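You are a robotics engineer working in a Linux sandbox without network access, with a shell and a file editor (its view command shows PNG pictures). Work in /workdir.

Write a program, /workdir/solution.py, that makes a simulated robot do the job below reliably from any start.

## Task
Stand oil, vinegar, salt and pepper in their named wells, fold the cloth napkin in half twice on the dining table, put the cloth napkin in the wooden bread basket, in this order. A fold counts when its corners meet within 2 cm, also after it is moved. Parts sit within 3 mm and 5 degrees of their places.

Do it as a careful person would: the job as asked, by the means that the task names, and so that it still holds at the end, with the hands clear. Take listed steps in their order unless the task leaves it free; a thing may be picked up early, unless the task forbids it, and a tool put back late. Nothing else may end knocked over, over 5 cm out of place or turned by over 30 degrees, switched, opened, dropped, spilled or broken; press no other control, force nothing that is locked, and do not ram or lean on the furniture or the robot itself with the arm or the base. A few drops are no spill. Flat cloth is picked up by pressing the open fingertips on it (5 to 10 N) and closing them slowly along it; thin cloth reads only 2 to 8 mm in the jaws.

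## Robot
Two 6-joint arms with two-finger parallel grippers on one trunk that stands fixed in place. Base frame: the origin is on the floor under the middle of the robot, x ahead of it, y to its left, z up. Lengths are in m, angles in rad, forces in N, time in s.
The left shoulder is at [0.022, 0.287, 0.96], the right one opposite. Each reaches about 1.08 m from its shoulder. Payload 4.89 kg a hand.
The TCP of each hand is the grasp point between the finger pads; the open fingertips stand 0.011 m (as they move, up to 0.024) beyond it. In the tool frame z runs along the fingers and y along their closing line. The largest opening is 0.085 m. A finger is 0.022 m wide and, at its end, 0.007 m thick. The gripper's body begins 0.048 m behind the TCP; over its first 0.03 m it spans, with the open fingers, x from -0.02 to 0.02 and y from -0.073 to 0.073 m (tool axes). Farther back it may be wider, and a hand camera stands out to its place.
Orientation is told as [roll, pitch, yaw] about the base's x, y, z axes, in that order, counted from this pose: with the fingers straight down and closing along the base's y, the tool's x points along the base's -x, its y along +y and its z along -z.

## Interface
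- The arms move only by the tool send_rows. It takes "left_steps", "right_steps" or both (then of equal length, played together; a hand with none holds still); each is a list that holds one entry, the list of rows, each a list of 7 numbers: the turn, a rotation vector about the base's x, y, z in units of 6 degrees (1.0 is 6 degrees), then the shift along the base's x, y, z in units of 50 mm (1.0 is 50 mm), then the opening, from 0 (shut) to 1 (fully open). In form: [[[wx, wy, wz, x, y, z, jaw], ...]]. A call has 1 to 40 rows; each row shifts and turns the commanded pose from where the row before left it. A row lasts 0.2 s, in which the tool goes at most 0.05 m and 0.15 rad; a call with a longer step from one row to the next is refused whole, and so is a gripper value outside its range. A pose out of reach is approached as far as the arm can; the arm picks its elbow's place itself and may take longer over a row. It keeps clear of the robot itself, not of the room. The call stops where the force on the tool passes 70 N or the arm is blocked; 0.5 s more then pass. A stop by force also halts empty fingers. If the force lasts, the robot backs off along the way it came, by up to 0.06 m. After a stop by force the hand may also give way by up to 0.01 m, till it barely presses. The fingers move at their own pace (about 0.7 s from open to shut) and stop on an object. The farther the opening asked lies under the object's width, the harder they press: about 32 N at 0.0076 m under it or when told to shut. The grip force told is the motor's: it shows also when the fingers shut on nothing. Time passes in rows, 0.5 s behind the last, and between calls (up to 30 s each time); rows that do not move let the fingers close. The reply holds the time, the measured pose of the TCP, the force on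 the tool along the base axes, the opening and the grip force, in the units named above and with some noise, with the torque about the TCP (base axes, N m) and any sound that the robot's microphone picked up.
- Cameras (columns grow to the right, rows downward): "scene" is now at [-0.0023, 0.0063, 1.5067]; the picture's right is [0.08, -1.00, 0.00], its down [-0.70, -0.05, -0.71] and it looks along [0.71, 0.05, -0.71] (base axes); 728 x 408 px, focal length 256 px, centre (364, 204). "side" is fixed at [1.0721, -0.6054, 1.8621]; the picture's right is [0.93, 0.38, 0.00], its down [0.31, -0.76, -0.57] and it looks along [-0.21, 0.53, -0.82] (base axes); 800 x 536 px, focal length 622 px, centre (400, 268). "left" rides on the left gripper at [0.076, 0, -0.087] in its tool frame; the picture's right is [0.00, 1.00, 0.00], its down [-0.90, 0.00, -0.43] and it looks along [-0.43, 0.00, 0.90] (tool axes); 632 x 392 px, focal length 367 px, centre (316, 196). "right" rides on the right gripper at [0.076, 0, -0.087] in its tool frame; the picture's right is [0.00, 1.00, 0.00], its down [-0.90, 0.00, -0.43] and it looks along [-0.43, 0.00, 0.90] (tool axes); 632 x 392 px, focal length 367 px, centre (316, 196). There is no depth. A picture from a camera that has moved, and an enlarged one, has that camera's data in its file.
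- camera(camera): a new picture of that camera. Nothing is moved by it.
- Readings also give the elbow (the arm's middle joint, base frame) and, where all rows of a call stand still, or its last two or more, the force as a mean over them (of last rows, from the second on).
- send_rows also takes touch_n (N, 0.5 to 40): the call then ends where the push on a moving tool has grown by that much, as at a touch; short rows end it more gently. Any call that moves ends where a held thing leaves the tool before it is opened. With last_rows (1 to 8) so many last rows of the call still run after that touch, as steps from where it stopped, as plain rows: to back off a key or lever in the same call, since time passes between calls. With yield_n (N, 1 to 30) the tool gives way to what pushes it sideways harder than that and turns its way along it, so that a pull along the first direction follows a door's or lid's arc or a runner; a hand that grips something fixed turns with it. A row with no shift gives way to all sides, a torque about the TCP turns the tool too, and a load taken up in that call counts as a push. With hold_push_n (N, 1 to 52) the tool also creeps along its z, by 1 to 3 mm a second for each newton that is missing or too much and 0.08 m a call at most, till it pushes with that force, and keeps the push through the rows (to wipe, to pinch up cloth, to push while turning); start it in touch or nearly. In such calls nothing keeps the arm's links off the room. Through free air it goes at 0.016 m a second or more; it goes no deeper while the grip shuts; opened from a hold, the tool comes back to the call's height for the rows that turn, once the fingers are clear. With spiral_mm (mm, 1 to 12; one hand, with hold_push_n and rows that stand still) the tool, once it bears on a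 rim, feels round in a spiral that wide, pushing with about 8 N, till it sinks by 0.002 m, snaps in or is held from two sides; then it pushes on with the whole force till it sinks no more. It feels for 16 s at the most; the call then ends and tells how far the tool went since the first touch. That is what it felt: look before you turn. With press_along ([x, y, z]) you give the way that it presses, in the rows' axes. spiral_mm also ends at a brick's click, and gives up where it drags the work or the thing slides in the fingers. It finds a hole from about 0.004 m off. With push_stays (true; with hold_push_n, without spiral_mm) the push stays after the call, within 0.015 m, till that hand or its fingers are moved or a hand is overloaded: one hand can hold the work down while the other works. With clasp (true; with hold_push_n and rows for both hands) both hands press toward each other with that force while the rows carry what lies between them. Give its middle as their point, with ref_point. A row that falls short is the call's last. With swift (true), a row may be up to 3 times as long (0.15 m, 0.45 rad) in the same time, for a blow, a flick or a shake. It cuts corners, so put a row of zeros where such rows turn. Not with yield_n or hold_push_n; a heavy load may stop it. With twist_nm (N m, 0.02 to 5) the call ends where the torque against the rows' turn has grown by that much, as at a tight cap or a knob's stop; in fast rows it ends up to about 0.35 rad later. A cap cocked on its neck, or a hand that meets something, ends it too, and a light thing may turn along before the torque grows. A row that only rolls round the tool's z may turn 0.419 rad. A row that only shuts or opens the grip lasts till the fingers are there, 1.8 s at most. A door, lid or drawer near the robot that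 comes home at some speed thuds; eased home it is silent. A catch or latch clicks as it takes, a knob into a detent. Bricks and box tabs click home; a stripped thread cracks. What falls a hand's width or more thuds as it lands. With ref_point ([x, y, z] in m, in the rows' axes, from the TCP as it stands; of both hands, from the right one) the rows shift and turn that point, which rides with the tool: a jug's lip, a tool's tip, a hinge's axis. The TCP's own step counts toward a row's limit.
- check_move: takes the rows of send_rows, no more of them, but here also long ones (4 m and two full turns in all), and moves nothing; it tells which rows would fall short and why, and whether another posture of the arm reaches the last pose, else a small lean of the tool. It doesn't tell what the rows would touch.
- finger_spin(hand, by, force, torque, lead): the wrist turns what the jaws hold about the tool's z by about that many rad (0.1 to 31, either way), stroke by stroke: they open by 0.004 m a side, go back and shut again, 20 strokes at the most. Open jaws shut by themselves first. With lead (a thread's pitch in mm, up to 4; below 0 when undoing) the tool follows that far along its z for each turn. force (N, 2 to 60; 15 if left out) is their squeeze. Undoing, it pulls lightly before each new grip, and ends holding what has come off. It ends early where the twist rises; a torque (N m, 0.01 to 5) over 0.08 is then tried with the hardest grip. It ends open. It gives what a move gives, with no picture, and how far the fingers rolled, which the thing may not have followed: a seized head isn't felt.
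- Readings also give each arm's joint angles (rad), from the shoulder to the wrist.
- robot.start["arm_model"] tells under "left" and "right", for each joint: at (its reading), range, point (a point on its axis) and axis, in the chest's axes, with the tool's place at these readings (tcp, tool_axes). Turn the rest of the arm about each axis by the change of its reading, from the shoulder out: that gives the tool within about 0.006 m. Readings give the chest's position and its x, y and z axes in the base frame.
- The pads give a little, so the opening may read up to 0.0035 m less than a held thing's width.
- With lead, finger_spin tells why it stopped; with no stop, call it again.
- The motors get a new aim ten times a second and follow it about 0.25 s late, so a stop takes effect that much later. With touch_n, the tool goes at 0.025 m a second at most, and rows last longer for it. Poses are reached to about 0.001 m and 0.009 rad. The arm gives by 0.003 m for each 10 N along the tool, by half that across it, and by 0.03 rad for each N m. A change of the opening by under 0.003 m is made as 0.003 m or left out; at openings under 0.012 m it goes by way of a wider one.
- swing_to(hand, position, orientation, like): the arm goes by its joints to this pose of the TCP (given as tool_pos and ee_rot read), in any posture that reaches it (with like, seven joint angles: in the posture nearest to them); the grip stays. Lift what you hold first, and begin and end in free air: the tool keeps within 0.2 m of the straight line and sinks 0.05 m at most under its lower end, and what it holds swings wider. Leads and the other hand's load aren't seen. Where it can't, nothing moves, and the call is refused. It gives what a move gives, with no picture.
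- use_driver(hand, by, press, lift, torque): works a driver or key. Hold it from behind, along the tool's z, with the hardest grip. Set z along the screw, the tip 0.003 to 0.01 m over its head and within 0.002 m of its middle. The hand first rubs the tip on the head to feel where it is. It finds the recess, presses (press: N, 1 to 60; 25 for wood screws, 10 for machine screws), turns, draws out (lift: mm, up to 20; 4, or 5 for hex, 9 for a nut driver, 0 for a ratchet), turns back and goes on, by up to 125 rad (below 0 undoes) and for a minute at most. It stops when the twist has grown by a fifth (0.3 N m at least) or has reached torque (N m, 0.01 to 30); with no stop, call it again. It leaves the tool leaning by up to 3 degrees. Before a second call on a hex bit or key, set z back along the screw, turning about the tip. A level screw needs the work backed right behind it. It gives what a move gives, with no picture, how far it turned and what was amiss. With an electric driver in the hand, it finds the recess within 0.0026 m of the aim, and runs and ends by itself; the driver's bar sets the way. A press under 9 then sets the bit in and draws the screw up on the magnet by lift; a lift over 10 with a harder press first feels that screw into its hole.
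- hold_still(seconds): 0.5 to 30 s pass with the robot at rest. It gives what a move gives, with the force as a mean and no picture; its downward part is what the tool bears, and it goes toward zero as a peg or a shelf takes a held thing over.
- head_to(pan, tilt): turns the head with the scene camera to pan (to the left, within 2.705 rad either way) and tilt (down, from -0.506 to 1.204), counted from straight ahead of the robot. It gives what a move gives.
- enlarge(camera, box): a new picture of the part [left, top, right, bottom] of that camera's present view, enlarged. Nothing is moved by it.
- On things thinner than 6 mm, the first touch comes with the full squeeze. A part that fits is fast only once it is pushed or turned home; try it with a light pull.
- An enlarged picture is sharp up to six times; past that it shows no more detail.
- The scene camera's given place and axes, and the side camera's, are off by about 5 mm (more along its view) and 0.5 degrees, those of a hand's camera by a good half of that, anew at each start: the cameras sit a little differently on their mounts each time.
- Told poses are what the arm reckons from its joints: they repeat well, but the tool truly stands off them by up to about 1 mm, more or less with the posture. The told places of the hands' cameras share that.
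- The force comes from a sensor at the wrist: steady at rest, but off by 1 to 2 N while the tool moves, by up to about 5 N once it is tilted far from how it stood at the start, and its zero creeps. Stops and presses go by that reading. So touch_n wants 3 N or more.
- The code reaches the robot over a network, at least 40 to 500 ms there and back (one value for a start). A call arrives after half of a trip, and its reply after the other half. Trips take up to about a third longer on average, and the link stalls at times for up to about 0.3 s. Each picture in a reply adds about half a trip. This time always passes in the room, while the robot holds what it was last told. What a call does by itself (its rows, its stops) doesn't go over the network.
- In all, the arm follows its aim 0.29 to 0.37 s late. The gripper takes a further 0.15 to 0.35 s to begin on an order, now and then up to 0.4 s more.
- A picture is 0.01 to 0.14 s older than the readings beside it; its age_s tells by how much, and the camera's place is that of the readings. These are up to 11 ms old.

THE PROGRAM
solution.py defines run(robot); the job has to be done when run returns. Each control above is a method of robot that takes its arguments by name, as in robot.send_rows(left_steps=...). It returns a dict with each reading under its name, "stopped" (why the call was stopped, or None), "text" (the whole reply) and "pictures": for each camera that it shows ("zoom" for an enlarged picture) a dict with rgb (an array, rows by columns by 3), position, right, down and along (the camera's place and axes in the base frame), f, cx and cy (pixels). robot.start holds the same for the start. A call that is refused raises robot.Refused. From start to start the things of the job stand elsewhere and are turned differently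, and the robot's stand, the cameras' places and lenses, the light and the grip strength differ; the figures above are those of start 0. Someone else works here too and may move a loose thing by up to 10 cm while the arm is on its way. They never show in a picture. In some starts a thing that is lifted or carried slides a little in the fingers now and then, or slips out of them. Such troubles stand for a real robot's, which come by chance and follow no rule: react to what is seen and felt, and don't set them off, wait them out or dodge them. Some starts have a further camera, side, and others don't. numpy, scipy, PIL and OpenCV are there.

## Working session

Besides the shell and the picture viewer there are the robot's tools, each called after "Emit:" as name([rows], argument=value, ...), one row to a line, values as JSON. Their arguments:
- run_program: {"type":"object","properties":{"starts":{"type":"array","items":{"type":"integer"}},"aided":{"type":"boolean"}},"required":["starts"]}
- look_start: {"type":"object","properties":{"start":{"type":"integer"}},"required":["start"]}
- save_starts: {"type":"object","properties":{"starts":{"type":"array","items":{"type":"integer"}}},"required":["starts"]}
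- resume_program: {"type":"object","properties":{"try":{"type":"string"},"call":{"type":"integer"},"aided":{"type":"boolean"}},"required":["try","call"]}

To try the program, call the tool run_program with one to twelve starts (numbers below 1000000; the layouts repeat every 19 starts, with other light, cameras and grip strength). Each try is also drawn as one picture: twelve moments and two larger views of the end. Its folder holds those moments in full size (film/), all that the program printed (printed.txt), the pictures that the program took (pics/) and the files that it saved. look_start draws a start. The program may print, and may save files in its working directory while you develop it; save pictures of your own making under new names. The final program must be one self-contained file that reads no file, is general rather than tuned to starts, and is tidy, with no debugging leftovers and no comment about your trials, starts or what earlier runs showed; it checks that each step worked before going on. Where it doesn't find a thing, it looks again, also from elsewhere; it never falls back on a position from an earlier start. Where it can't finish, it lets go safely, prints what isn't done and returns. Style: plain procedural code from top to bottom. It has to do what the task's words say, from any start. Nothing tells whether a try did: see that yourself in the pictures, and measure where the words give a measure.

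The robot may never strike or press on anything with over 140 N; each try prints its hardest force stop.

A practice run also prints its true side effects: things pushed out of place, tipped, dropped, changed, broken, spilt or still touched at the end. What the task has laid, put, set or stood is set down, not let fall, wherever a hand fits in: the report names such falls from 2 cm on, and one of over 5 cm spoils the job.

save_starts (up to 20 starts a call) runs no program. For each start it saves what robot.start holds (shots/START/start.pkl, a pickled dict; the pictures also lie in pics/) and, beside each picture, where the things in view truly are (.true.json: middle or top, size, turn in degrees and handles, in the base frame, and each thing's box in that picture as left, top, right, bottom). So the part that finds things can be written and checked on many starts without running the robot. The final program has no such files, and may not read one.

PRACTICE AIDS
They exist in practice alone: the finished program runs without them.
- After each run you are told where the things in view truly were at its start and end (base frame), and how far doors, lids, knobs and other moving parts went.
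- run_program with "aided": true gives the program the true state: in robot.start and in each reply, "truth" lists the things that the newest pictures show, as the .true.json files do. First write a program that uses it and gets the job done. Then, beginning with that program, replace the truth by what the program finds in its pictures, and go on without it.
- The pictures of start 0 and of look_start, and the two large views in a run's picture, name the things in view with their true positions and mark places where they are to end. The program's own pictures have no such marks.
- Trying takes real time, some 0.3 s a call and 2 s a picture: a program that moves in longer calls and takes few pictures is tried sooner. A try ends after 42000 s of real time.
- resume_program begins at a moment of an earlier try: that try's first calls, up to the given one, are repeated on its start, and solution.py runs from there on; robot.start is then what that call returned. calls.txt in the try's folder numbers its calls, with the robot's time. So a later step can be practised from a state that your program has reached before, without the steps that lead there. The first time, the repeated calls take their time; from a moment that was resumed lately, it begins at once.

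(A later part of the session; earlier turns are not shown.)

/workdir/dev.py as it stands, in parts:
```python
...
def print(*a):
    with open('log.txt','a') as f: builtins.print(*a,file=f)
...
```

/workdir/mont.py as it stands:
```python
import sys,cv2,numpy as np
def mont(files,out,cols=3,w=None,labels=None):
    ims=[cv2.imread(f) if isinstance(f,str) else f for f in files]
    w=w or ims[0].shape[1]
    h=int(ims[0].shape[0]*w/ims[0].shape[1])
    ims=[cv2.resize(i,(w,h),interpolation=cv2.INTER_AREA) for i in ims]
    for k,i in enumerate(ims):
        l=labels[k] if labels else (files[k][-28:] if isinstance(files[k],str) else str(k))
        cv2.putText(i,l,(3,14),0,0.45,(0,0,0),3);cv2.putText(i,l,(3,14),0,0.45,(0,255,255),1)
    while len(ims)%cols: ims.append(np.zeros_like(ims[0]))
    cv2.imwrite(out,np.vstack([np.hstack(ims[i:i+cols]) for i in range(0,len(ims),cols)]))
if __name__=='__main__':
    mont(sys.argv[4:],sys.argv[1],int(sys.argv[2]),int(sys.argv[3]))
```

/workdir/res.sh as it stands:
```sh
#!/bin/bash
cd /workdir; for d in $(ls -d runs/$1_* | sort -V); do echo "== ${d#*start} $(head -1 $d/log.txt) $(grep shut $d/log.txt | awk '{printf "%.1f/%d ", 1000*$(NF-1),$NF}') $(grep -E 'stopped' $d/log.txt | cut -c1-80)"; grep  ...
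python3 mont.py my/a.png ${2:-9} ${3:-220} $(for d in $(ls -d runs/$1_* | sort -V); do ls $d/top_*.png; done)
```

Emit:
run_program(starts=[0,7,8,10,11,13,14,17], aided=true)

```text
start 0: the program ran to its end; ended at 77 s after 39 calls; force stops 0; side effects: none; picture: runs/008_start0/film.png
truly, at the start (base frame, m): oil cruet middle [0.925, -0.285, 0.816], turned 0.0 degrees; vinegar cruet middle [0.85, -0.195, 0.816], turned 0.0 degrees; salt cellar middle [0.925, -0.195, 0.803], turned 0.0 degrees; pepper pot middle [0.85, -0.285, 0.803], turned 0.0 degrees; cloth napkin middle [0.821, 0.051, 0.751], its own corners [[0.686, -0.125, 0.751], [0.985, -0.085, 0.751], [0.952, 0.217, 0.751], [0.651, 0.177, 0.751]], 100% lying open; dining table top [1.0, 0.05, 0.75], turned 0.0 degrees; wooden bread basket top [0.824, 0.378, 0.754], turned -54.0 degrees; cruet stand middle [0.72, -0.24, 0.779], turned -90.0 degrees; wooden bread basket middle [0.824, 0.378, 0.77], turned -54.0 degrees
truly, at the end (base frame, m): oil cruet middle [0.925, -0.285, 0.816], turned 0.0 degrees; vinegar cruet middle [0.85, -0.195, 0.816], turned 0.0 degrees; salt cellar middle [0.925, -0.195, 0.803], turned 0.0 degrees; pepper pot middle [0.85, -0.285, 0.803], turned 0.0 degrees; cloth napkin middle [0.82, 0.381, 0.758], its own corners [[0.808, 0.274, 0.758], [0.815, 0.28, 0.757], [0.814, 0.275, 0.755], [0.795, 0.281, 0.755]], 26% lying open; dining table top [1.0, 0.05, 0.75], turned 0.0 degrees; wooden bread basket top [0.824, 0.378, 0.754], turned -54.0 degrees; wooden bread basket middle [0.824, 0.378, 0.77], turned -54.0 degrees; cruet stand middle [0.72, -0.24, 0.779], turned -90.0 degrees; cruet board middle [0.8, -0.24, 0.758], turned -90.0 degrees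; blue gym shorts middle [0.82, 0.748, 0.785], its own corners (two of the hem, then the upper outer ends) [[0.851, 0.791, 0.755], [0.753, 0.771, 0.755], [0.754, 0.809, 0.774], [0.83, 0.858, 0.756]], the middle of its top edge [0.734, 0.746, 0.807], 21% lying open; shallow washing basket middle [0.81, 0.74, 0.772], turned 0.0 degrees
truly, parts that move: green mailer right front ear turns from 90 (shut) to 0 (open) degrees: -0 at the start, -0 to -0 on the way, -0 at the end; green mailer front wall turns from 90 (shut) to 0 (open) degrees: 0 at the start, 0 to 0 on the way, 0 at the end; green mailer left front ear turns from 90 (shut) to 0 (open) degrees: -0 at the start, -0 to -0 on the way, -0 at the end

start 7: the program ran to its end; ended at 73 s after 39 calls; force stops 0; side effects: none; picture: runs/008_start7/film.png
truly, at the start (base frame, m): oil cruet middle [0.925, -0.285, 0.816], turned 0.0 degrees; vinegar cruet middle [0.85, -0.195, 0.816], turned 0.0 degrees; salt cellar middle [0.925, -0.195, 0.803], turned 0.0 degrees; pepper pot middle [0.85, -0.285, 0.803], turned 0.0 degrees; cloth napkin middle [0.821, 0.051, 0.751], its own corners [[0.686, -0.125, 0.751], [0.985, -0.085, 0.751], [0.952, 0.217, 0.751], [0.651, 0.177, 0.751]], 100% lying open; dining table top [1.0, 0.05, 0.75], turned 0.0 degrees; wooden bread basket top [0.778, 0.388, 0.754], turned -64.0 degrees; cruet stand middle [0.72, -0.24, 0.779], turned -90.0 degrees; cruet board middle [0.8, -0.24, 0.758], turned -90.0 degrees
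truly, at the end (base frame, m): oil cruet middle [0.925, -0.285, 0.816], turned 0.0 degrees; vinegar cruet middle [0.85, -0.195, 0.816], turned 0.0 degrees; salt cellar middle [0.925, -0.195, 0.803], turned 0.0 degrees; pepper pot middle [0.85, -0.285, 0.803], turned 0.0 degrees; cloth napkin middle [0.776, 0.387, 0.758], its own corners [[0.881, 0.354, 0.755], [0.876, 0.368, 0.759], [0.877, 0.361, 0.755], [0.87, 0.35, 0.755]], 26% lying open; dining table top [1.0, 0.05, 0.75], turned 0.0 degrees; wooden bread basket top [0.778, 0.388, 0.754], turned -64.0 degrees; wooden bread basket middle [0.778, 0.388, 0.77], turned -64.0 degrees; cruet stand middle [0.72, -0.24, 0.779], turned -90.0 degrees; cruet board middle [0.8, -0.24, 0.758], turned -90.0 degrees; blue gym shorts middle [0.82, 0.748, 0.785], its own corners (two of the hem, then the upper outer ends) [[0.851, 0.791, 0.755], [0.753, 0.771, 0.755], [0.754, 0.809, 0.774], [0.83, 0.858, 0.756]], the middle of its top edge [0.734, 0.746, 0.807], 21% lying open; shallow washing basket middle [0.81, 0.74, 0.772], turned 0.0 degrees
truly, parts that move: green mailer right front ear turns from 90 (shut) to 0 (open) degrees: -0 at the start, -0 to -0 on the way, -0 at the end; green mailer front wall turns from 90 (shut) to 0 (open) degrees: 0 at the start, 0 to 0 on the way, 0 at the end; green mailer left front ear turns from 90 (shut) to 0 (open) degrees: -0 at the start, -0 to -0 on the way, -0 at the end

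start 8: the program ran to its end; ended at 77 s after 39 calls; force stops 0; side effects: none; picture: runs/008_start8/film.png
truly, at the start (base frame, m): oil cruet middle [0.925, -0.285, 0.816], turned 0.0 degrees; vinegar cruet middle [0.85, -0.195, 0.816], turned 0.0 degrees; salt cellar middle [0.925, -0.195, 0.803], turned 0.0 degrees; pepper pot middle [0.85, -0.285, 0.803], turned 0.0 degrees; cloth napkin middle [0.821, 0.051, 0.751], its own corners [[0.686, -0.125, 0.751], [0.985, -0.085, 0.751], [0.952, 0.217, 0.751], [0.651, 0.177, 0.751]], 100% lying open; dining table top [1.0, 0.05, 0.75], turned 0.0 degrees; wooden bread basket top [0.781, 0.388, 0.754], turned -119.0 degrees; cruet stand middle [0.72, -0.24, 0.779], turned -90.0 degrees; cruet board middle [0.8, -0.24, 0.758], turned -90.0 degrees
truly, at the end (base frame, m): oil cruet middle [0.925, -0.285, 0.816], turned 0.0 degrees; vinegar cruet middle [0.85, -0.195, 0.816], turned 0.0 degrees; salt cellar middle [0.925, -0.195, 0.803], turned 0.0 degrees; pepper pot middle [0.85, -0.285, 0.803], turned 0.0 degrees; cloth napkin middle [0.779, 0.392, 0.757], its own corners [[0.667, 0.382, 0.756], [0.675, 0.384, 0.755], [0.685, 0.347, 0.755], [0.683, 0.365, 0.755]], 28% lying open; dining table top [1.0, 0.05, 0.75], turned 0.0 degrees; wooden bread basket top [0.781, 0.388, 0.754], turned -119.0 degrees; wooden bread basket middle [0.781, 0.388, 0.77], turned -119.0 degrees; cruet stand middle [0.72, -0.24, 0.779], turned -90.0 degrees; cruet board middle [0.8, -0.24, 0.758], turned -90.0 degrees; blue gym shorts middle [0.82, 0.748, 0.785], its own corners (two of the hem, then the upper outer ends) [[0.851, 0.791, 0.755], [0.753, 0.771, 0.755], [0.754, 0.809, 0.774], [0.83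, 0.858, 0.756]], the middle of its top edge [0.734, 0.746, 0.807], 21% lying open; shallow washing basket middle [0.81, 0.74, 0.772], turned 0.0 degrees
truly, parts that move: green mailer right front ear turns from 90 (shut) to 0 (open) degrees: -0 at the start, -0 to -0 on the way, -0 at the end; green mailer front wall turns from 90 (shut) to 0 (open) degrees: 0 at the start, 0 to 0 on the way, 0 at the end; green mailer left front ear turns from 90 (shut) to 0 (open) degrees: -0 at the start, -0 to -0 on the way, -0 at the end

start 10: the program ran to its end; ended at 87 s after 39 calls; force stops 0; side effects: none; picture: runs/008_start10/film.png
truly, at the start (base frame, m): oil cruet middle [0.925, -0.285, 0.816], turned 0.0 degrees; vinegar cruet middle [0.85, -0.195, 0.816], turned 0.0 degrees; salt cellar middle [0.925, -0.195, 0.803], turned 0.0 degrees; pepper pot middle [0.85, -0.285, 0.803], turned 0.0 degrees; cloth napkin middle [0.821, 0.051, 0.751], its own corners [[0.686, -0.125, 0.751], [0.985, -0.085, 0.751], [0.952, 0.217, 0.751], [0.651, 0.177, 0.751]], 100% lying open; dining table top [1.0, 0.05, 0.75], turned 0.0 degrees; wooden bread basket top [0.746, 0.381, 0.754], turned -83.0 degrees; cruet stand middle [0.72, -0.24, 0.779], turned -90.0 degrees; cruet board middle [0.8, -0.24, 0.758], turned -90.0 degrees; wooden bread basket middle [0.746, 0.381, 0.77], turned -83.0 degrees
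truly, at the end (base frame, m): oil cruet middle [0.925, -0.285, 0.816], turned 0.0 degrees; vinegar cruet middle [0.85, -0.195, 0.816], turned 0.0 degrees; salt cellar middle [0.925, -0.195, 0.803], turned 0.0 degrees; pepper pot middle [0.85, -0.285, 0.803], turned 0.0 degrees; cloth napkin middle [0.744, 0.382, 0.758], its own corners [[0.826, 0.313, 0.755], [0.83, 0.331, 0.759], [0.836, 0.327, 0.755], [0.833, 0.328, 0.756]], 26% lying open; dining table top [1.0, 0.05, 0.75], turned 0.0 degrees; wooden bread basket top [0.746, 0.381, 0.754], turned -83.0 degrees; wooden bread basket middle [0.746, 0.381, 0.77], turned -83.0 degrees; cruet stand middle [0.72, -0.24, 0.779], turned -90.0 degrees; cruet board middle [0.8, -0.24, 0.758], turned -90.0 degrees; blue gym shorts middle [0.82, 0.748, 0.785], its own corners (two of the hem, then the upper outer ends) [[0.851, 0.791, 0.755], [0.753, 0.771, 0.755], [0.754, 0.809, 0.774], [0.83, 0.858, 0.756]], the middle of its top edge [0.734, 0.746, 0.807], 21% lying open; shallow washing basket middle [0.81, 0.74, 0.772], turned 0.0 degrees
truly, parts that move: green mailer right front ear turns from 90 (shut) to 0 (open) degrees: -0 at the start, -0 to -0 on the way, -0 at the end; green mailer front wall turns from 90 (shut) to 0 (open) degrees: 0 at the start, 0 to 0 on the way, 0 at the end; green mailer left front ear turns from 90 (shut) to 0 (open) degrees: -0 at the start, -0 to -0 on the way, -0 at the end

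start 11: the program ran to its end; ended at 88 s after 39 calls; force stops 0; side effects: none; picture: runs/008_start11/film.png
truly, at the start (base frame, m): oil cruet middle [0.925, -0.285, 0.816], turned 0.0 degrees; vinegar cruet middle [0.85, -0.195, 0.816], turned 0.0 degrees; salt cellar middle [0.925, -0.195, 0.803], turned 0.0 degrees; pepper pot middle [0.85, -0.285, 0.803], turned 0.0 degrees; cloth napkin middle [0.821, 0.051, 0.751], its own corners [[0.686, -0.125, 0.751], [0.985, -0.085, 0.751], [0.952, 0.217, 0.751], [0.651, 0.177, 0.751]], 100% lying open; dining table top [1.0, 0.05, 0.75], turned 0.0 degrees; wooden bread basket top [0.82, 0.366, 0.754], turned -85.0 degrees; wooden bread basket middle [0.82, 0.366, 0.77], turned -85.0 degrees; cruet stand middle [0.72, -0.24, 0.779], turned -90.0 degrees; cruet board middle [0.8, -0.24, 0.758], turned -90.0 degrees
truly, at the end (base frame, m): oil cruet middle [0.925, -0.285, 0.816], turned 0.0 degrees; vinegar cruet middle [0.85, -0.195, 0.816], turned 0.0 degrees; salt cellar middle [0.925, -0.195, 0.803], turned 0.0 degrees; pepper pot middle [0.85, -0.285, 0.803], turned 0.0 degrees; cloth napkin middle [0.816, 0.389, 0.762], its own corners [[0.894, 0.325, 0.756], [0.891, 0.328, 0.76], [0.903, 0.333, 0.755], [0.894, 0.327, 0.755]], 23% lying open; dining table top [1.0, 0.05, 0.75], turned 0.0 degrees; wooden bread basket top [0.82, 0.366, 0.754], turned -85.0 degrees; wooden bread basket middle [0.82, 0.366, 0.77], turned -85.0 degrees; cruet stand middle [0.72, -0.24, 0.779], turned -90.0 degrees; cruet board middle [0.8, -0.24, 0.758], turned -90.0 degrees; blue gym shorts middle [0.82, 0.748, 0.785], its own corners (two of the hem, then the upper outer ends) [[0.851, 0.791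, 0.755], [0.753, 0.771, 0.755], [0.754, 0.809, 0.774], [0.83, 0.858, 0.756]], the middle of its top edge [0.734, 0.746, 0.807], 21% lying open; shallow washing basket middle [0.81, 0.74, 0.772], turned 0.0 degrees
truly, parts that move: green mailer right front ear turns from 90 (shut) to 0 (open) degrees: -0 at the start, -0 to -0 on the way, -0 at the end; green mailer front wall turns from 90 (shut) to 0 (open) degrees: 0 at the start, 0 to 0 on the way, 0 at the end; green mailer left front ear turns from 90 (shut) to 0 (open) degrees: -0 at the start, -0 to -0 on the way, -0 at the end

start 13: the program ran to its end; ended at 85 s after 39 calls; force stops 0; side effects: none; picture: runs/008_start13/film.png
truly, at the start (base frame, m): oil cruet middle [0.925, -0.285, 0.816], turned 0.0 degrees; vinegar cruet middle [0.85, -0.195, 0.816], turned 0.0 degrees; salt cellar middle [0.925, -0.195, 0.803], turned 0.0 degrees; pepper pot middle [0.85, -0.285, 0.803], turned 0.0 degrees; cloth napkin middle [0.821, 0.051, 0.751], its own corners [[0.686, -0.125, 0.751], [0.985, -0.085, 0.751], [0.952, 0.217, 0.751], [0.651, 0.177, 0.751]], 100% lying open; dining table top [1.0, 0.05, 0.75], turned 0.0 degrees; wooden bread basket top [0.745, 0.385, 0.754], turned -87.0 degrees; wooden bread basket middle [0.745, 0.385, 0.77], turned -87.0 degrees; cruet stand middle [0.72, -0.24, 0.779], turned -90.0 degrees
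truly, at the end (base frame, m): oil cruet middle [0.925, -0.285, 0.816], turned 0.0 degrees; vinegar cruet middle [0.85, -0.195, 0.816], turned 0.0 degrees; salt cellar middle [0.925, -0.195, 0.803], turned 0.0 degrees; pepper pot middle [0.85, -0.285, 0.803], turned 0.0 degrees; cloth napkin middle [0.744, 0.398, 0.759], its own corners [[0.647, 0.339, 0.755], [0.659, 0.337, 0.755], [0.667, 0.334, 0.755], [0.672, 0.336, 0.754]], 25% lying open; dining table top [1.0, 0.05, 0.75], turned 0.0 degrees; wooden bread basket top [0.745, 0.385, 0.754], turned -87.0 degrees; wooden bread basket middle [0.745, 0.385, 0.77], turned -87.0 degrees; cruet stand middle [0.72, -0.24, 0.779], turned -90.0 degrees; cruet board middle [0.8, -0.24, 0.758], turned -90.0 degrees; blue gym shorts middle [0.82, 0.748, 0.785], its own corners (two of the hem, then the upper outer ends) [[0.851, 0.791, 0.755], [0.753, 0.771, 0.755], [0.754, 0.809, 0.774], [0.83, 0.858, 0.756]], the middle of its top edge [0.734, 0.746, 0.807], 21% lying open; shallow washing basket middle [0.81, 0.74, 0.772], turned 0.0 degrees
truly, parts that move: green mailer right front ear turns from 90 (shut) to 0 (open) degrees: -0 at the start, -0 to -0 on the way, -0 at the end; green mailer front wall turns from 90 (shut) to 0 (open) degrees: 0 at the start, 0 to 0 on the way, 0 at the end; green mailer left front ear turns from 90 (shut) to 0 (open) degrees: -0 at the start, -0 to -0 on the way, -0 at the end

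start 14: the program ran to its end; ended at 81 s after 39 calls; force stops 0; side effects: none; picture: runs/008_start14/film.png
truly, at the start (base frame, m): oil cruet middle [0.925, -0.285, 0.816], turned 0.0 degrees; vinegar cruet middle [0.85, -0.195, 0.816], turned 0.0 degrees; salt cellar middle [0.925, -0.195, 0.803], turned 0.0 degrees; pepper pot middle [0.85, -0.285, 0.803], turned 0.0 degrees; cloth napkin middle [0.821, 0.051, 0.751], its own corners [[0.686, -0.125, 0.751], [0.985, -0.085, 0.751], [0.952, 0.217, 0.751], [0.651, 0.177, 0.751]], 100% lying open; dining table top [1.0, 0.05, 0.75], turned 0.0 degrees; wooden bread basket top [0.768, 0.347, 0.754], turned -93.0 degrees; cruet stand middle [0.72, -0.24, 0.779], turned -90.0 degrees; cruet board middle [0.8, -0.24, 0.758], turned -90.0 degrees
truly, at the end (base frame, m): oil cruet middle [0.925, -0.285, 0.816], turned 0.0 degrees; vinegar cruet middle [0.85, -0.195, 0.816], turned 0.0 degrees; salt cellar middle [0.925, -0.195, 0.803], turned 0.0 degrees; pepper pot middle [0.85, -0.285, 0.803], turned 0.0 degrees; cloth napkin middle [0.769, 0.35, 0.757], its own corners [[0.687, 0.268, 0.755], [0.699, 0.267, 0.755], [0.718, 0.267, 0.756], [0.713, 0.273, 0.755]], 26% lying open; dining table top [1.0, 0.05, 0.75], turned 0.0 degrees; wooden bread basket top [0.768, 0.347, 0.754], turned -93.0 degrees; wooden bread basket middle [0.768, 0.347, 0.77], turned -93.0 degrees; cruet stand middle [0.72, -0.24, 0.779], turned -90.0 degrees; cruet board middle [0.8, -0.24, 0.758], turned -90.0 degrees
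truly, parts that move: green mailer right front ear turns from 90 (shut) to 0 (open) degrees: -0 at the start, -0 to -0 on the way, -0 at the end; green mailer front wall turns from 90 (shut) to 0 (open) degrees: 0 at the start, 0 to 0 on the way, 0 at the end; green mailer left front ear turns from 90 (shut) to 0 (open) degrees: -0 at the start, -0 to -0 on the way, -0 at the end

start 17: the program ran to its end; ended at 72 s after 39 calls; force stops 0; side effects: none; picture: runs/008_start17/film.png
truly, at the start (base frame, m): oil cruet middle [0.925, -0.285, 0.816], turned 0.0 degrees; vinegar cruet middle [0.85, -0.195, 0.816], turned 0.0 degrees; salt cellar middle [0.925, -0.195, 0.803], turned 0.0 degrees; pepper pot middle [0.85, -0.285, 0.803], turned 0.0 degrees; cloth napkin middle [0.821, 0.051, 0.751], its own corners [[0.686, -0.125, 0.751], [0.985, -0.085, 0.751], [0.952, 0.217, 0.751], [0.651, 0.177, 0.751]], 100% lying open; dining table top [1.0, 0.05, 0.75], turned 0.0 degrees; wooden bread basket top [0.799, 0.374, 0.754], turned -114.0 degrees; cruet stand middle [0.72, -0.24, 0.779], turned -90.0 degrees; cruet board middle [0.8, -0.24, 0.758], turned -90.0 degrees
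truly, at the end (base frame, m): oil cruet middle [0.925, -0.285, 0.816], turned 0.0 degrees; vinegar cruet middle [0.85, -0.195, 0.816], turned 0.0 degrees; salt cellar middle [0.925, -0.195, 0.803], turned 0.0 degrees; pepper pot middle [0.85, -0.285, 0.803], turned 0.0 degrees; cloth napkin middle [0.801, 0.388, 0.758], its own corners [[0.817, 0.279, 0.755], [0.843, 0.296, 0.759], [0.835, 0.292, 0.755], [0.826, 0.292, 0.755]], 26% lying open; dining table top [1.0, 0.05, 0.75], turned 0.0 degrees; wooden bread basket top [0.799, 0.374, 0.754], turned -114.0 degrees; wooden bread basket middle [0.799, 0.374, 0.77], turned -114.0 degrees; cruet stand middle [0.72, -0.24, 0.779], turned -90.0 degrees; cruet board middle [0.8, -0.24, 0.758], turned -90.0 degrees; blue gym shorts middle [0.82, 0.748, 0.785], its own corners (two of the hem, then the upper outer ends) [[0.851, 0.791, 0.755], [0.753, 0.771, 0.755], [0.754, 0.809, 0.774], [0.83, 0.858, 0.756]], the middle of its top edge [0.734, 0.746, 0.807], 21% lying open; shallow washing basket middle [0.81, 0.74, 0.772], turned 0.0 degrees
truly, parts that move: green mailer right front ear turns from 90 (shut) to 0 (open) degrees: -0 at the start, -0 to -0 on the way, -0 at the end; green mailer front wall turns from 90 (shut) to 0 (open) degrees: 0 at the start, 0 to 0 on the way, 0 at the end; green mailer left front ear turns from 90 (shut) to 0 (open) degrees: -0 at the start, -0 to -0 on the way, -0 at the end
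```

```bash
cd /workdir; ./res.sh 008 6 300
```

```text
== 0 (36, 25, 30, 0.0, 60, 45, 1.0) 2.0/28 2.0/20 6.7/13 3.5/10  
1 NR-FR [-3 -7] NL-FL [-5 -7] 0.766 | 2 NR-FR [-9 -2] NL-FL [11 57] FL-FR [-1 0] NL-NR [19 59] top 0.775 max 62| 3 NR-FR [-7 -6] NL-FL [-19 6] FL-FR [-1 -5] NL-NR [-13 7] top 0.778 max 20|
== 7 (36, 25, 30, 0.5, 60, 45, -1.0) 2.0/22 1.6/30 6.8/10 3.6/6  
1 NR-FR [2 -4] NL-FL [0 -5] 0.763 | 2 NR-FR [4 -9] NL-FL [-9 -8] FL-FR [7 9] NL-NR [-6 10] top 0.775 max 18| 3 NR-FR [5 -14] NL-FL [-7 -11] FL-FR [1 -7] NL-NR [-11 -4] top 0.78 max 19|
== 8 (45, 15, 50, 0.0, 45, 45, 1.0) 2.4/6 1.9/14 4.0/8 6.1/20  
1 NR-FR [3 -12] NL-FL [-7 -13] 0.767 | 2 NR-FR [-4 -8] NL-FL [-18 19] FL-FR [32 -18] NL-NR [18 9] top 0.776 max 37| 3 NR-FR [-8 -2] NL-FL [-2 18] FL-FR [10 -37] NL-NR [16 -17] top 0.773 max 39|
== 10 (45, 15, 30, 0.5, 45, 40, -1.0) 2.4/4 2.0/29 3.2/4 4.1/11  
1 NR-FR [-5 -13] NL-FL [4 -11] 0.764 | 2 NR-FR [-2 -12] NL-FL [-3 1] FL-FR [10 6] NL-NR [9 19] top 0.771 max 22| 3 NR-FR [-4 -18] NL-FL [-3 1] FL-FR [6 -4] NL-NR [7 15] top 0.78 max 18|
== 11 (40, 35, 30, 0.0, 75, 50, -1.0) 2.1/20 2.1/19 4.7/27 4.0/11  
1 NR-FR [-1 -7] NL-FL [0 -6] 0.766 | 2 NR-FR [2 -4] NL-FL [-9 -9] FL-FR [11 12] NL-NR [0 7] top 0.79 max 18| 3 NR-FR [3 -3] NL-FL [-9 -6] FL-FR [12 5] NL-NR [0 2] top 0.799 max 13|
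== 13 (40, 35, 50, 0.4, 75, 50, 1.0) 2.1/8 2.1/7 3.6/10 4.4/6    stopped SHORT right [ 0.8702 -0.0651  0.7816] [ 0.8273 -0.072   0.8105]
  stopped SHORT left [0.8454 0.1674 0.7817] [0.8184 0.1631 0.8015]
  stopped SHORT right [ 0.8451 -0.0696  0.816 ] [ 0.8284 -0.0721  0.8112]
  stopped SHORT left [0.8362 0.1655 0.8075] [0.8234 0.1635 0.8036]
  stopped SHORT left [0.8234 0.1635 0.8936] [0.8234 0.1635 0.8335]
  stopped SHORT right [ 0.8284 -0.0721  0.9012] [ 0.8272 -0.0733  0.8314]
1 NR-FR [-7 -6] NL-FL [-7 -6] 0.764 | 2 NR-FR [-14 1] NL-FL [27 43] FL-FR [9 1] NL-NR [50 43] top 0.776 max 66| 3 NR-FR [-12 2] NL-FL [5 2] FL-FR [8 -3] NL-NR [25 -3] top 0.784 max 25|
== 14 (40, 20, 50, 0.3, 55, 36, 1.0) 2.0/17 2.0/2 5.6/3 4.4/12    stopped SHORT right [ 0.8699 -0.0802  0.7817] [ 0.8485 -0.0839  0.7961]
  stopped SHORT left [0.8413 0.1821 0.7817] [0.8281 0.1802 0.7916]
  stopped SHORT right [ 0.8663 -0.0815  0.8008] [ 0.8486 -0.0848  0.7966]
  stopped SHORT left [0.8459 0.1826 0.7967] [0.8336 0.1812 0.7938]
  stopped SHORT left [0.8336 0.1812 0.8838] [0.8342 0.1815 0.8535]
  stopped SHORT right [ 0.8486 -0.0848  0.8866] [ 0.8464 -0.0849  0.8265]
1 NR-FR [-8 -5] NL-FL [-3 -4] 0.76 | 2 NR-FR [-11 -1] NL-FL [-13 13] FL-FR [15 6] NL-NR [13 20] top 0.765 max 27| 3 NR-FR [-12 1] NL-FL [-5 6] FL-FR [19 0] NL-NR [26 5] top 0.777 max 31|
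== 17 (50, 25, 30, 0.3, 55, 55, -1.0) 1.9/29 1.6/29 2.9/29 6.1/7  
1 NR-FR [1 -4] NL-FL [-1 -4] 0.763 | 2 NR-FR [-10 -24] NL-FL [-11 -12] FL-FR [-2 0] NL-NR [-3 12] top 0.781 max 26| 3 NR-FR [-26 -17] NL-FL [-9 0] FL-FR [-8 -4] NL-NR [9 13] top 0.783 max 31|
```

View /workdir/my/a.png

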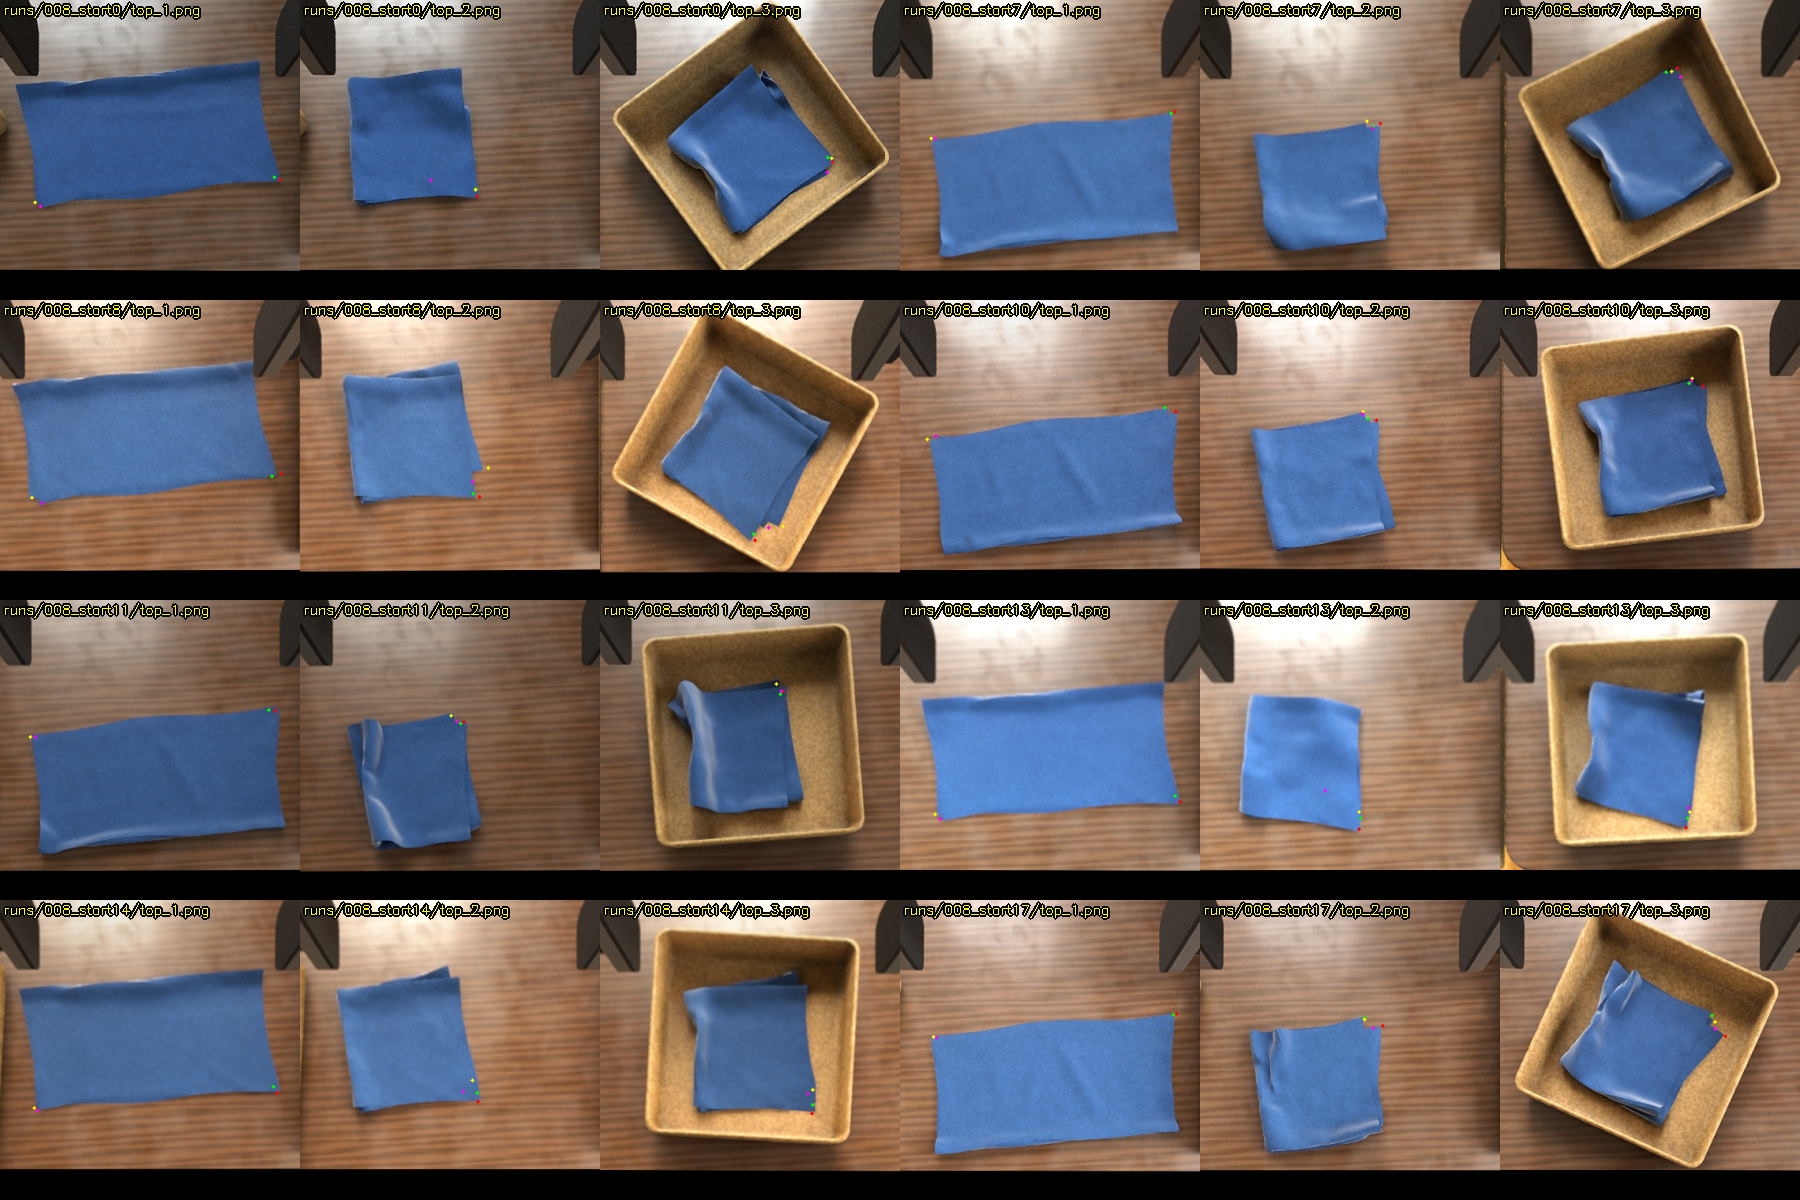

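```bash
cd /workdir; ls runs/008_start0/pics | grep png; for s in 0 8 13 17 7; do grep -A1 hang2 runs/008_start$s/log.txt | cut -c1-260; done; python3 mont.py my/a.png 4 450 $(for s in 0 8 13 17; do ls runs/008_start$s/pics/*zoom*.png | sed -n 2,5p; done)
```

```text
000_left.png
000_right.png
000_scene.png
000_side.png
011_zoom.png
017_left.png
022_left.png
024_zoom.png
028_zoom.png
032_left.png
038_left.png
040_zoom.png
044_zoom.png
048_left.png
hang2 t 41.7 l [0.7887 0.0451 0.906 ] w0.0064 g13.5 F[0.6, 0.0, -1.1] r [ 0.5995 -0.3495  1.0504] w0.0853 g0.1 F[0.2, -0.3, -0.4]
      [[0.711, 0.027, 0.756], [0.724, 0.054, 0.754], [0.722, 0.06, 0.751], [0.717, 0.066, 0.764]] top 0.907 open 0.07 {}
hang2 t 46.0 l [0.7928 0.0454 0.9137] w0.0029 g4.2 F[0.5, -0.4, -0.5] r [ 0.5992 -0.3497  1.0506] w0.0851 g0.1 F[0.4, 0.1, 0.0]
      [[0.738, -0.005, 0.76], [0.726, 0.013, 0.764], [0.733, 0.062, 0.751], [0.723, 0.043, 0.762]] top 0.906 open 0.08 {}
hang2 t 48.3 l [0.7688 0.0454 0.8991] w0.0027 g8.0 F[0.8, -0.1, 0.3] r [ 0.6007 -0.3488  1.0504] w0.0848 g0.1 F[-0.2, 0.1, 0.0]
      [[0.677, 0.039, 0.763], [0.692, 0.046, 0.759], [0.711, 0.061, 0.755], [0.727, 0.074, 0.758]] top 0.904 open 0.09 {}
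hang2 t 37.0 l [0.7321 0.0301 0.91  ] w0.0024 g30.1 F[-0.3, -0.1, -0.7] r [ 0.5994 -0.3498  1.0497] w0.0851 g0.0 F[-0.3, 0.6, 0.4]
      [[0.794, 0.018, 0.751], [0.807, 0.01, 0.774], [0.799, 0.067, 0.762], [0.79, 0.058, 0.756]] top 0.907 open 0.08 {}
hang2 t 39.4 l [0.7311 0.032  0.9065] w0.0068 g9.2 F[-0.2, 0.1, -0.4] r [ 0.6006 -0.3502  1.0502] w0.0848 g0.0 F[-0.6, 0.4, -0.1]
      [[0.799, 0.017, 0.751], [0.789, 0.019, 0.755], [0.799, 0.056, 0.755], [0.787, 0.046, 0.751]] top 0.907 open 0.08 {}
```

View /workdir/my/a.png

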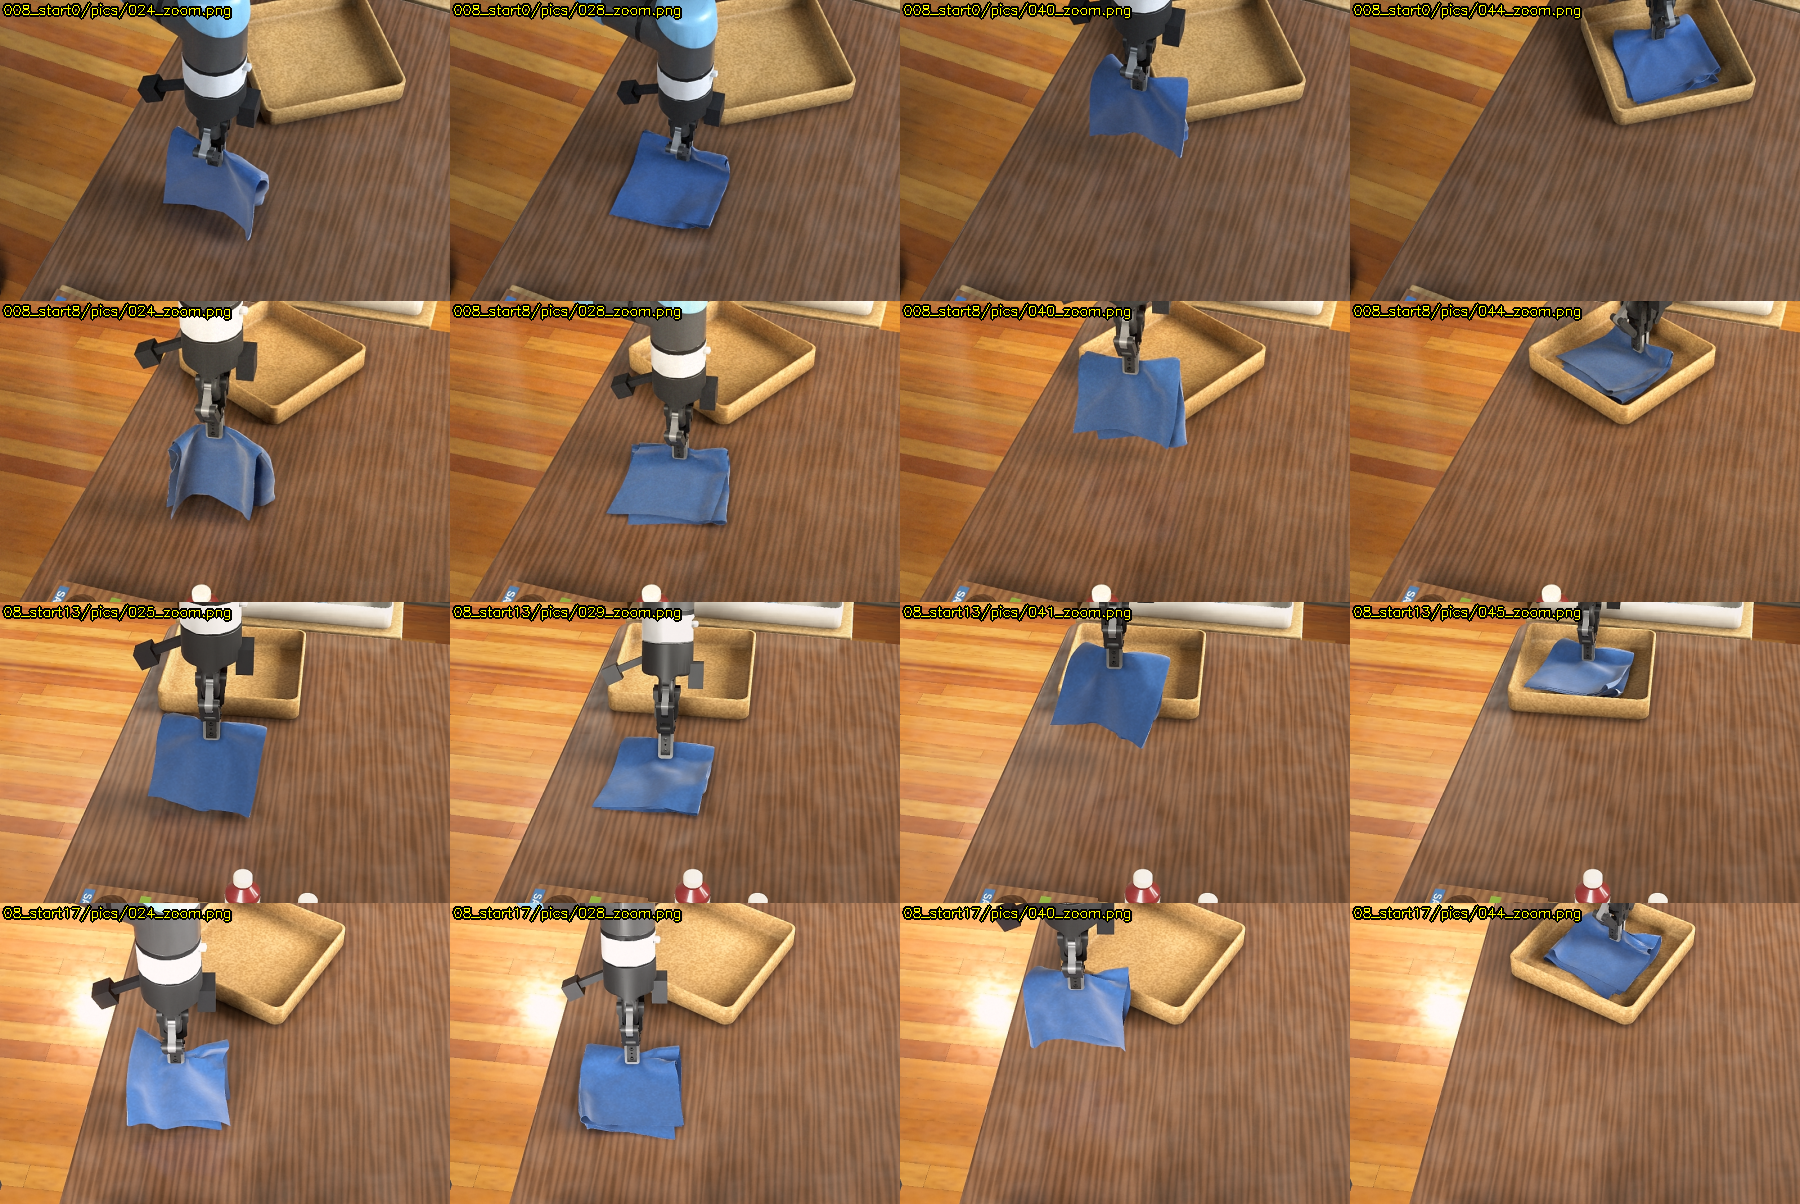

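```bash
cd /workdir; cat > an.py <<'E'
import sys,re,glob,numpy as np,ast
np.set_printoptions(precision=0,suppress=True)
for d in sorted(glob.glob(f'runs/{sys.argv[1]}_*'),key=lambda s:int(s.split('start')[1])):
    L=open(d+'/log.txt').read().split('\n'); out=[]
    for i,l in enumerate(L):
        t=l.split(' ')[0]
        if t in sys.argv[2:]:
            c=np.array(ast.literal_eval(L[i+1][:L[i+1].index('top')].strip()))[:,:2]*1000
            if t=='fold1':
                e=(c[3]+c[2]-c[0]-c[1])/2; out.append(f'{t} dir {np.degrees(np.arctan2(-e[0],e[1])):.1f} len {np.linalg.norm(e):.0f} mid {c.mean(0)}')
            else: out.append(f'{t} {(c-c.mean(0)).round().astype(int).tolist()}')
        if t=='box' and len(out)==1: out.append(str(np.array(l.split()[1:],float)*1000))
    print(d.split('start')[1],*out)
E
python3 an.py 008 fold1 end2 fold2
```

```text
0 fold1 dir 6.0 len 304 mid [718.  36.] [ 712.  865. -205.   92.] end2 [[-9, -16], [0, -14], [-1, -14], [10, 43]] fold2 [[-9, -16], [0, -14], [-1, -14], [10, 43]]
7 fold1 dir 6.4 len 304 mid [801.  41.] [ 653.  804. -204.   89.] end2 [[2, -8], [-4, 0], [5, 8], [-4, 0]] fold2 [[2, -9], [-2, 0], [5, 9], [-4, 1]]
8 fold1 dir 5.9 len 304 mid [722.  36.] [ 717.  867. -199.   97.] end2 [[-14, -1], [-10, 7], [22, -12], [4, 7]] fold2 [[-14, -2], [-10, 6], [22, -12], [4, 7]]
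10 fold1 dir 6.9 len 304 mid [803.  44.] [ 656.  808. -209.   90.] end2 [[-6, -12], [-4, -1], [6, 7], [4, 7]] fold2 [[-6, -12], [-4, 0], [6, 6], [3, 7]]
11 fold1 dir 6.5 len 304 mid [803.  42.] [ 657.  811. -213.   89.] end2 [[-2, -7], [-4, -3], [8, 9], [-2, 0]] fold2 [[-2, -7], [-4, -3], [7, 9], [-2, 0]]
13 fold1 dir 4.3 len 304 mid [697.  36.] [ 692.  842. -204.   90.] end2 [[-22, -12], [-8, -13], [0, -10], [28, 34]] fold2 [[-22, -10], [-8, -12], [1, -10], [28, 32]]
14 fold1 dir 4.6 len 303 mid [708.  38.] [ 706.  857. -205.   91.] end2 [[-12, -7], [-2, -6], [14, 0], [0, 13]] fold2 [[-12, -7], [-2, -6], [14, 0], [0, 13]]
17 fold1 dir 5.7 len 304 mid [800.  38.] [ 654.  806. -206.   92.] end2 [[-3, -15], [6, 9], [4, 9], [-7, -3]] fold2 [[-4, -15], [6, 9], [4, 9], [-7, -3]]
```

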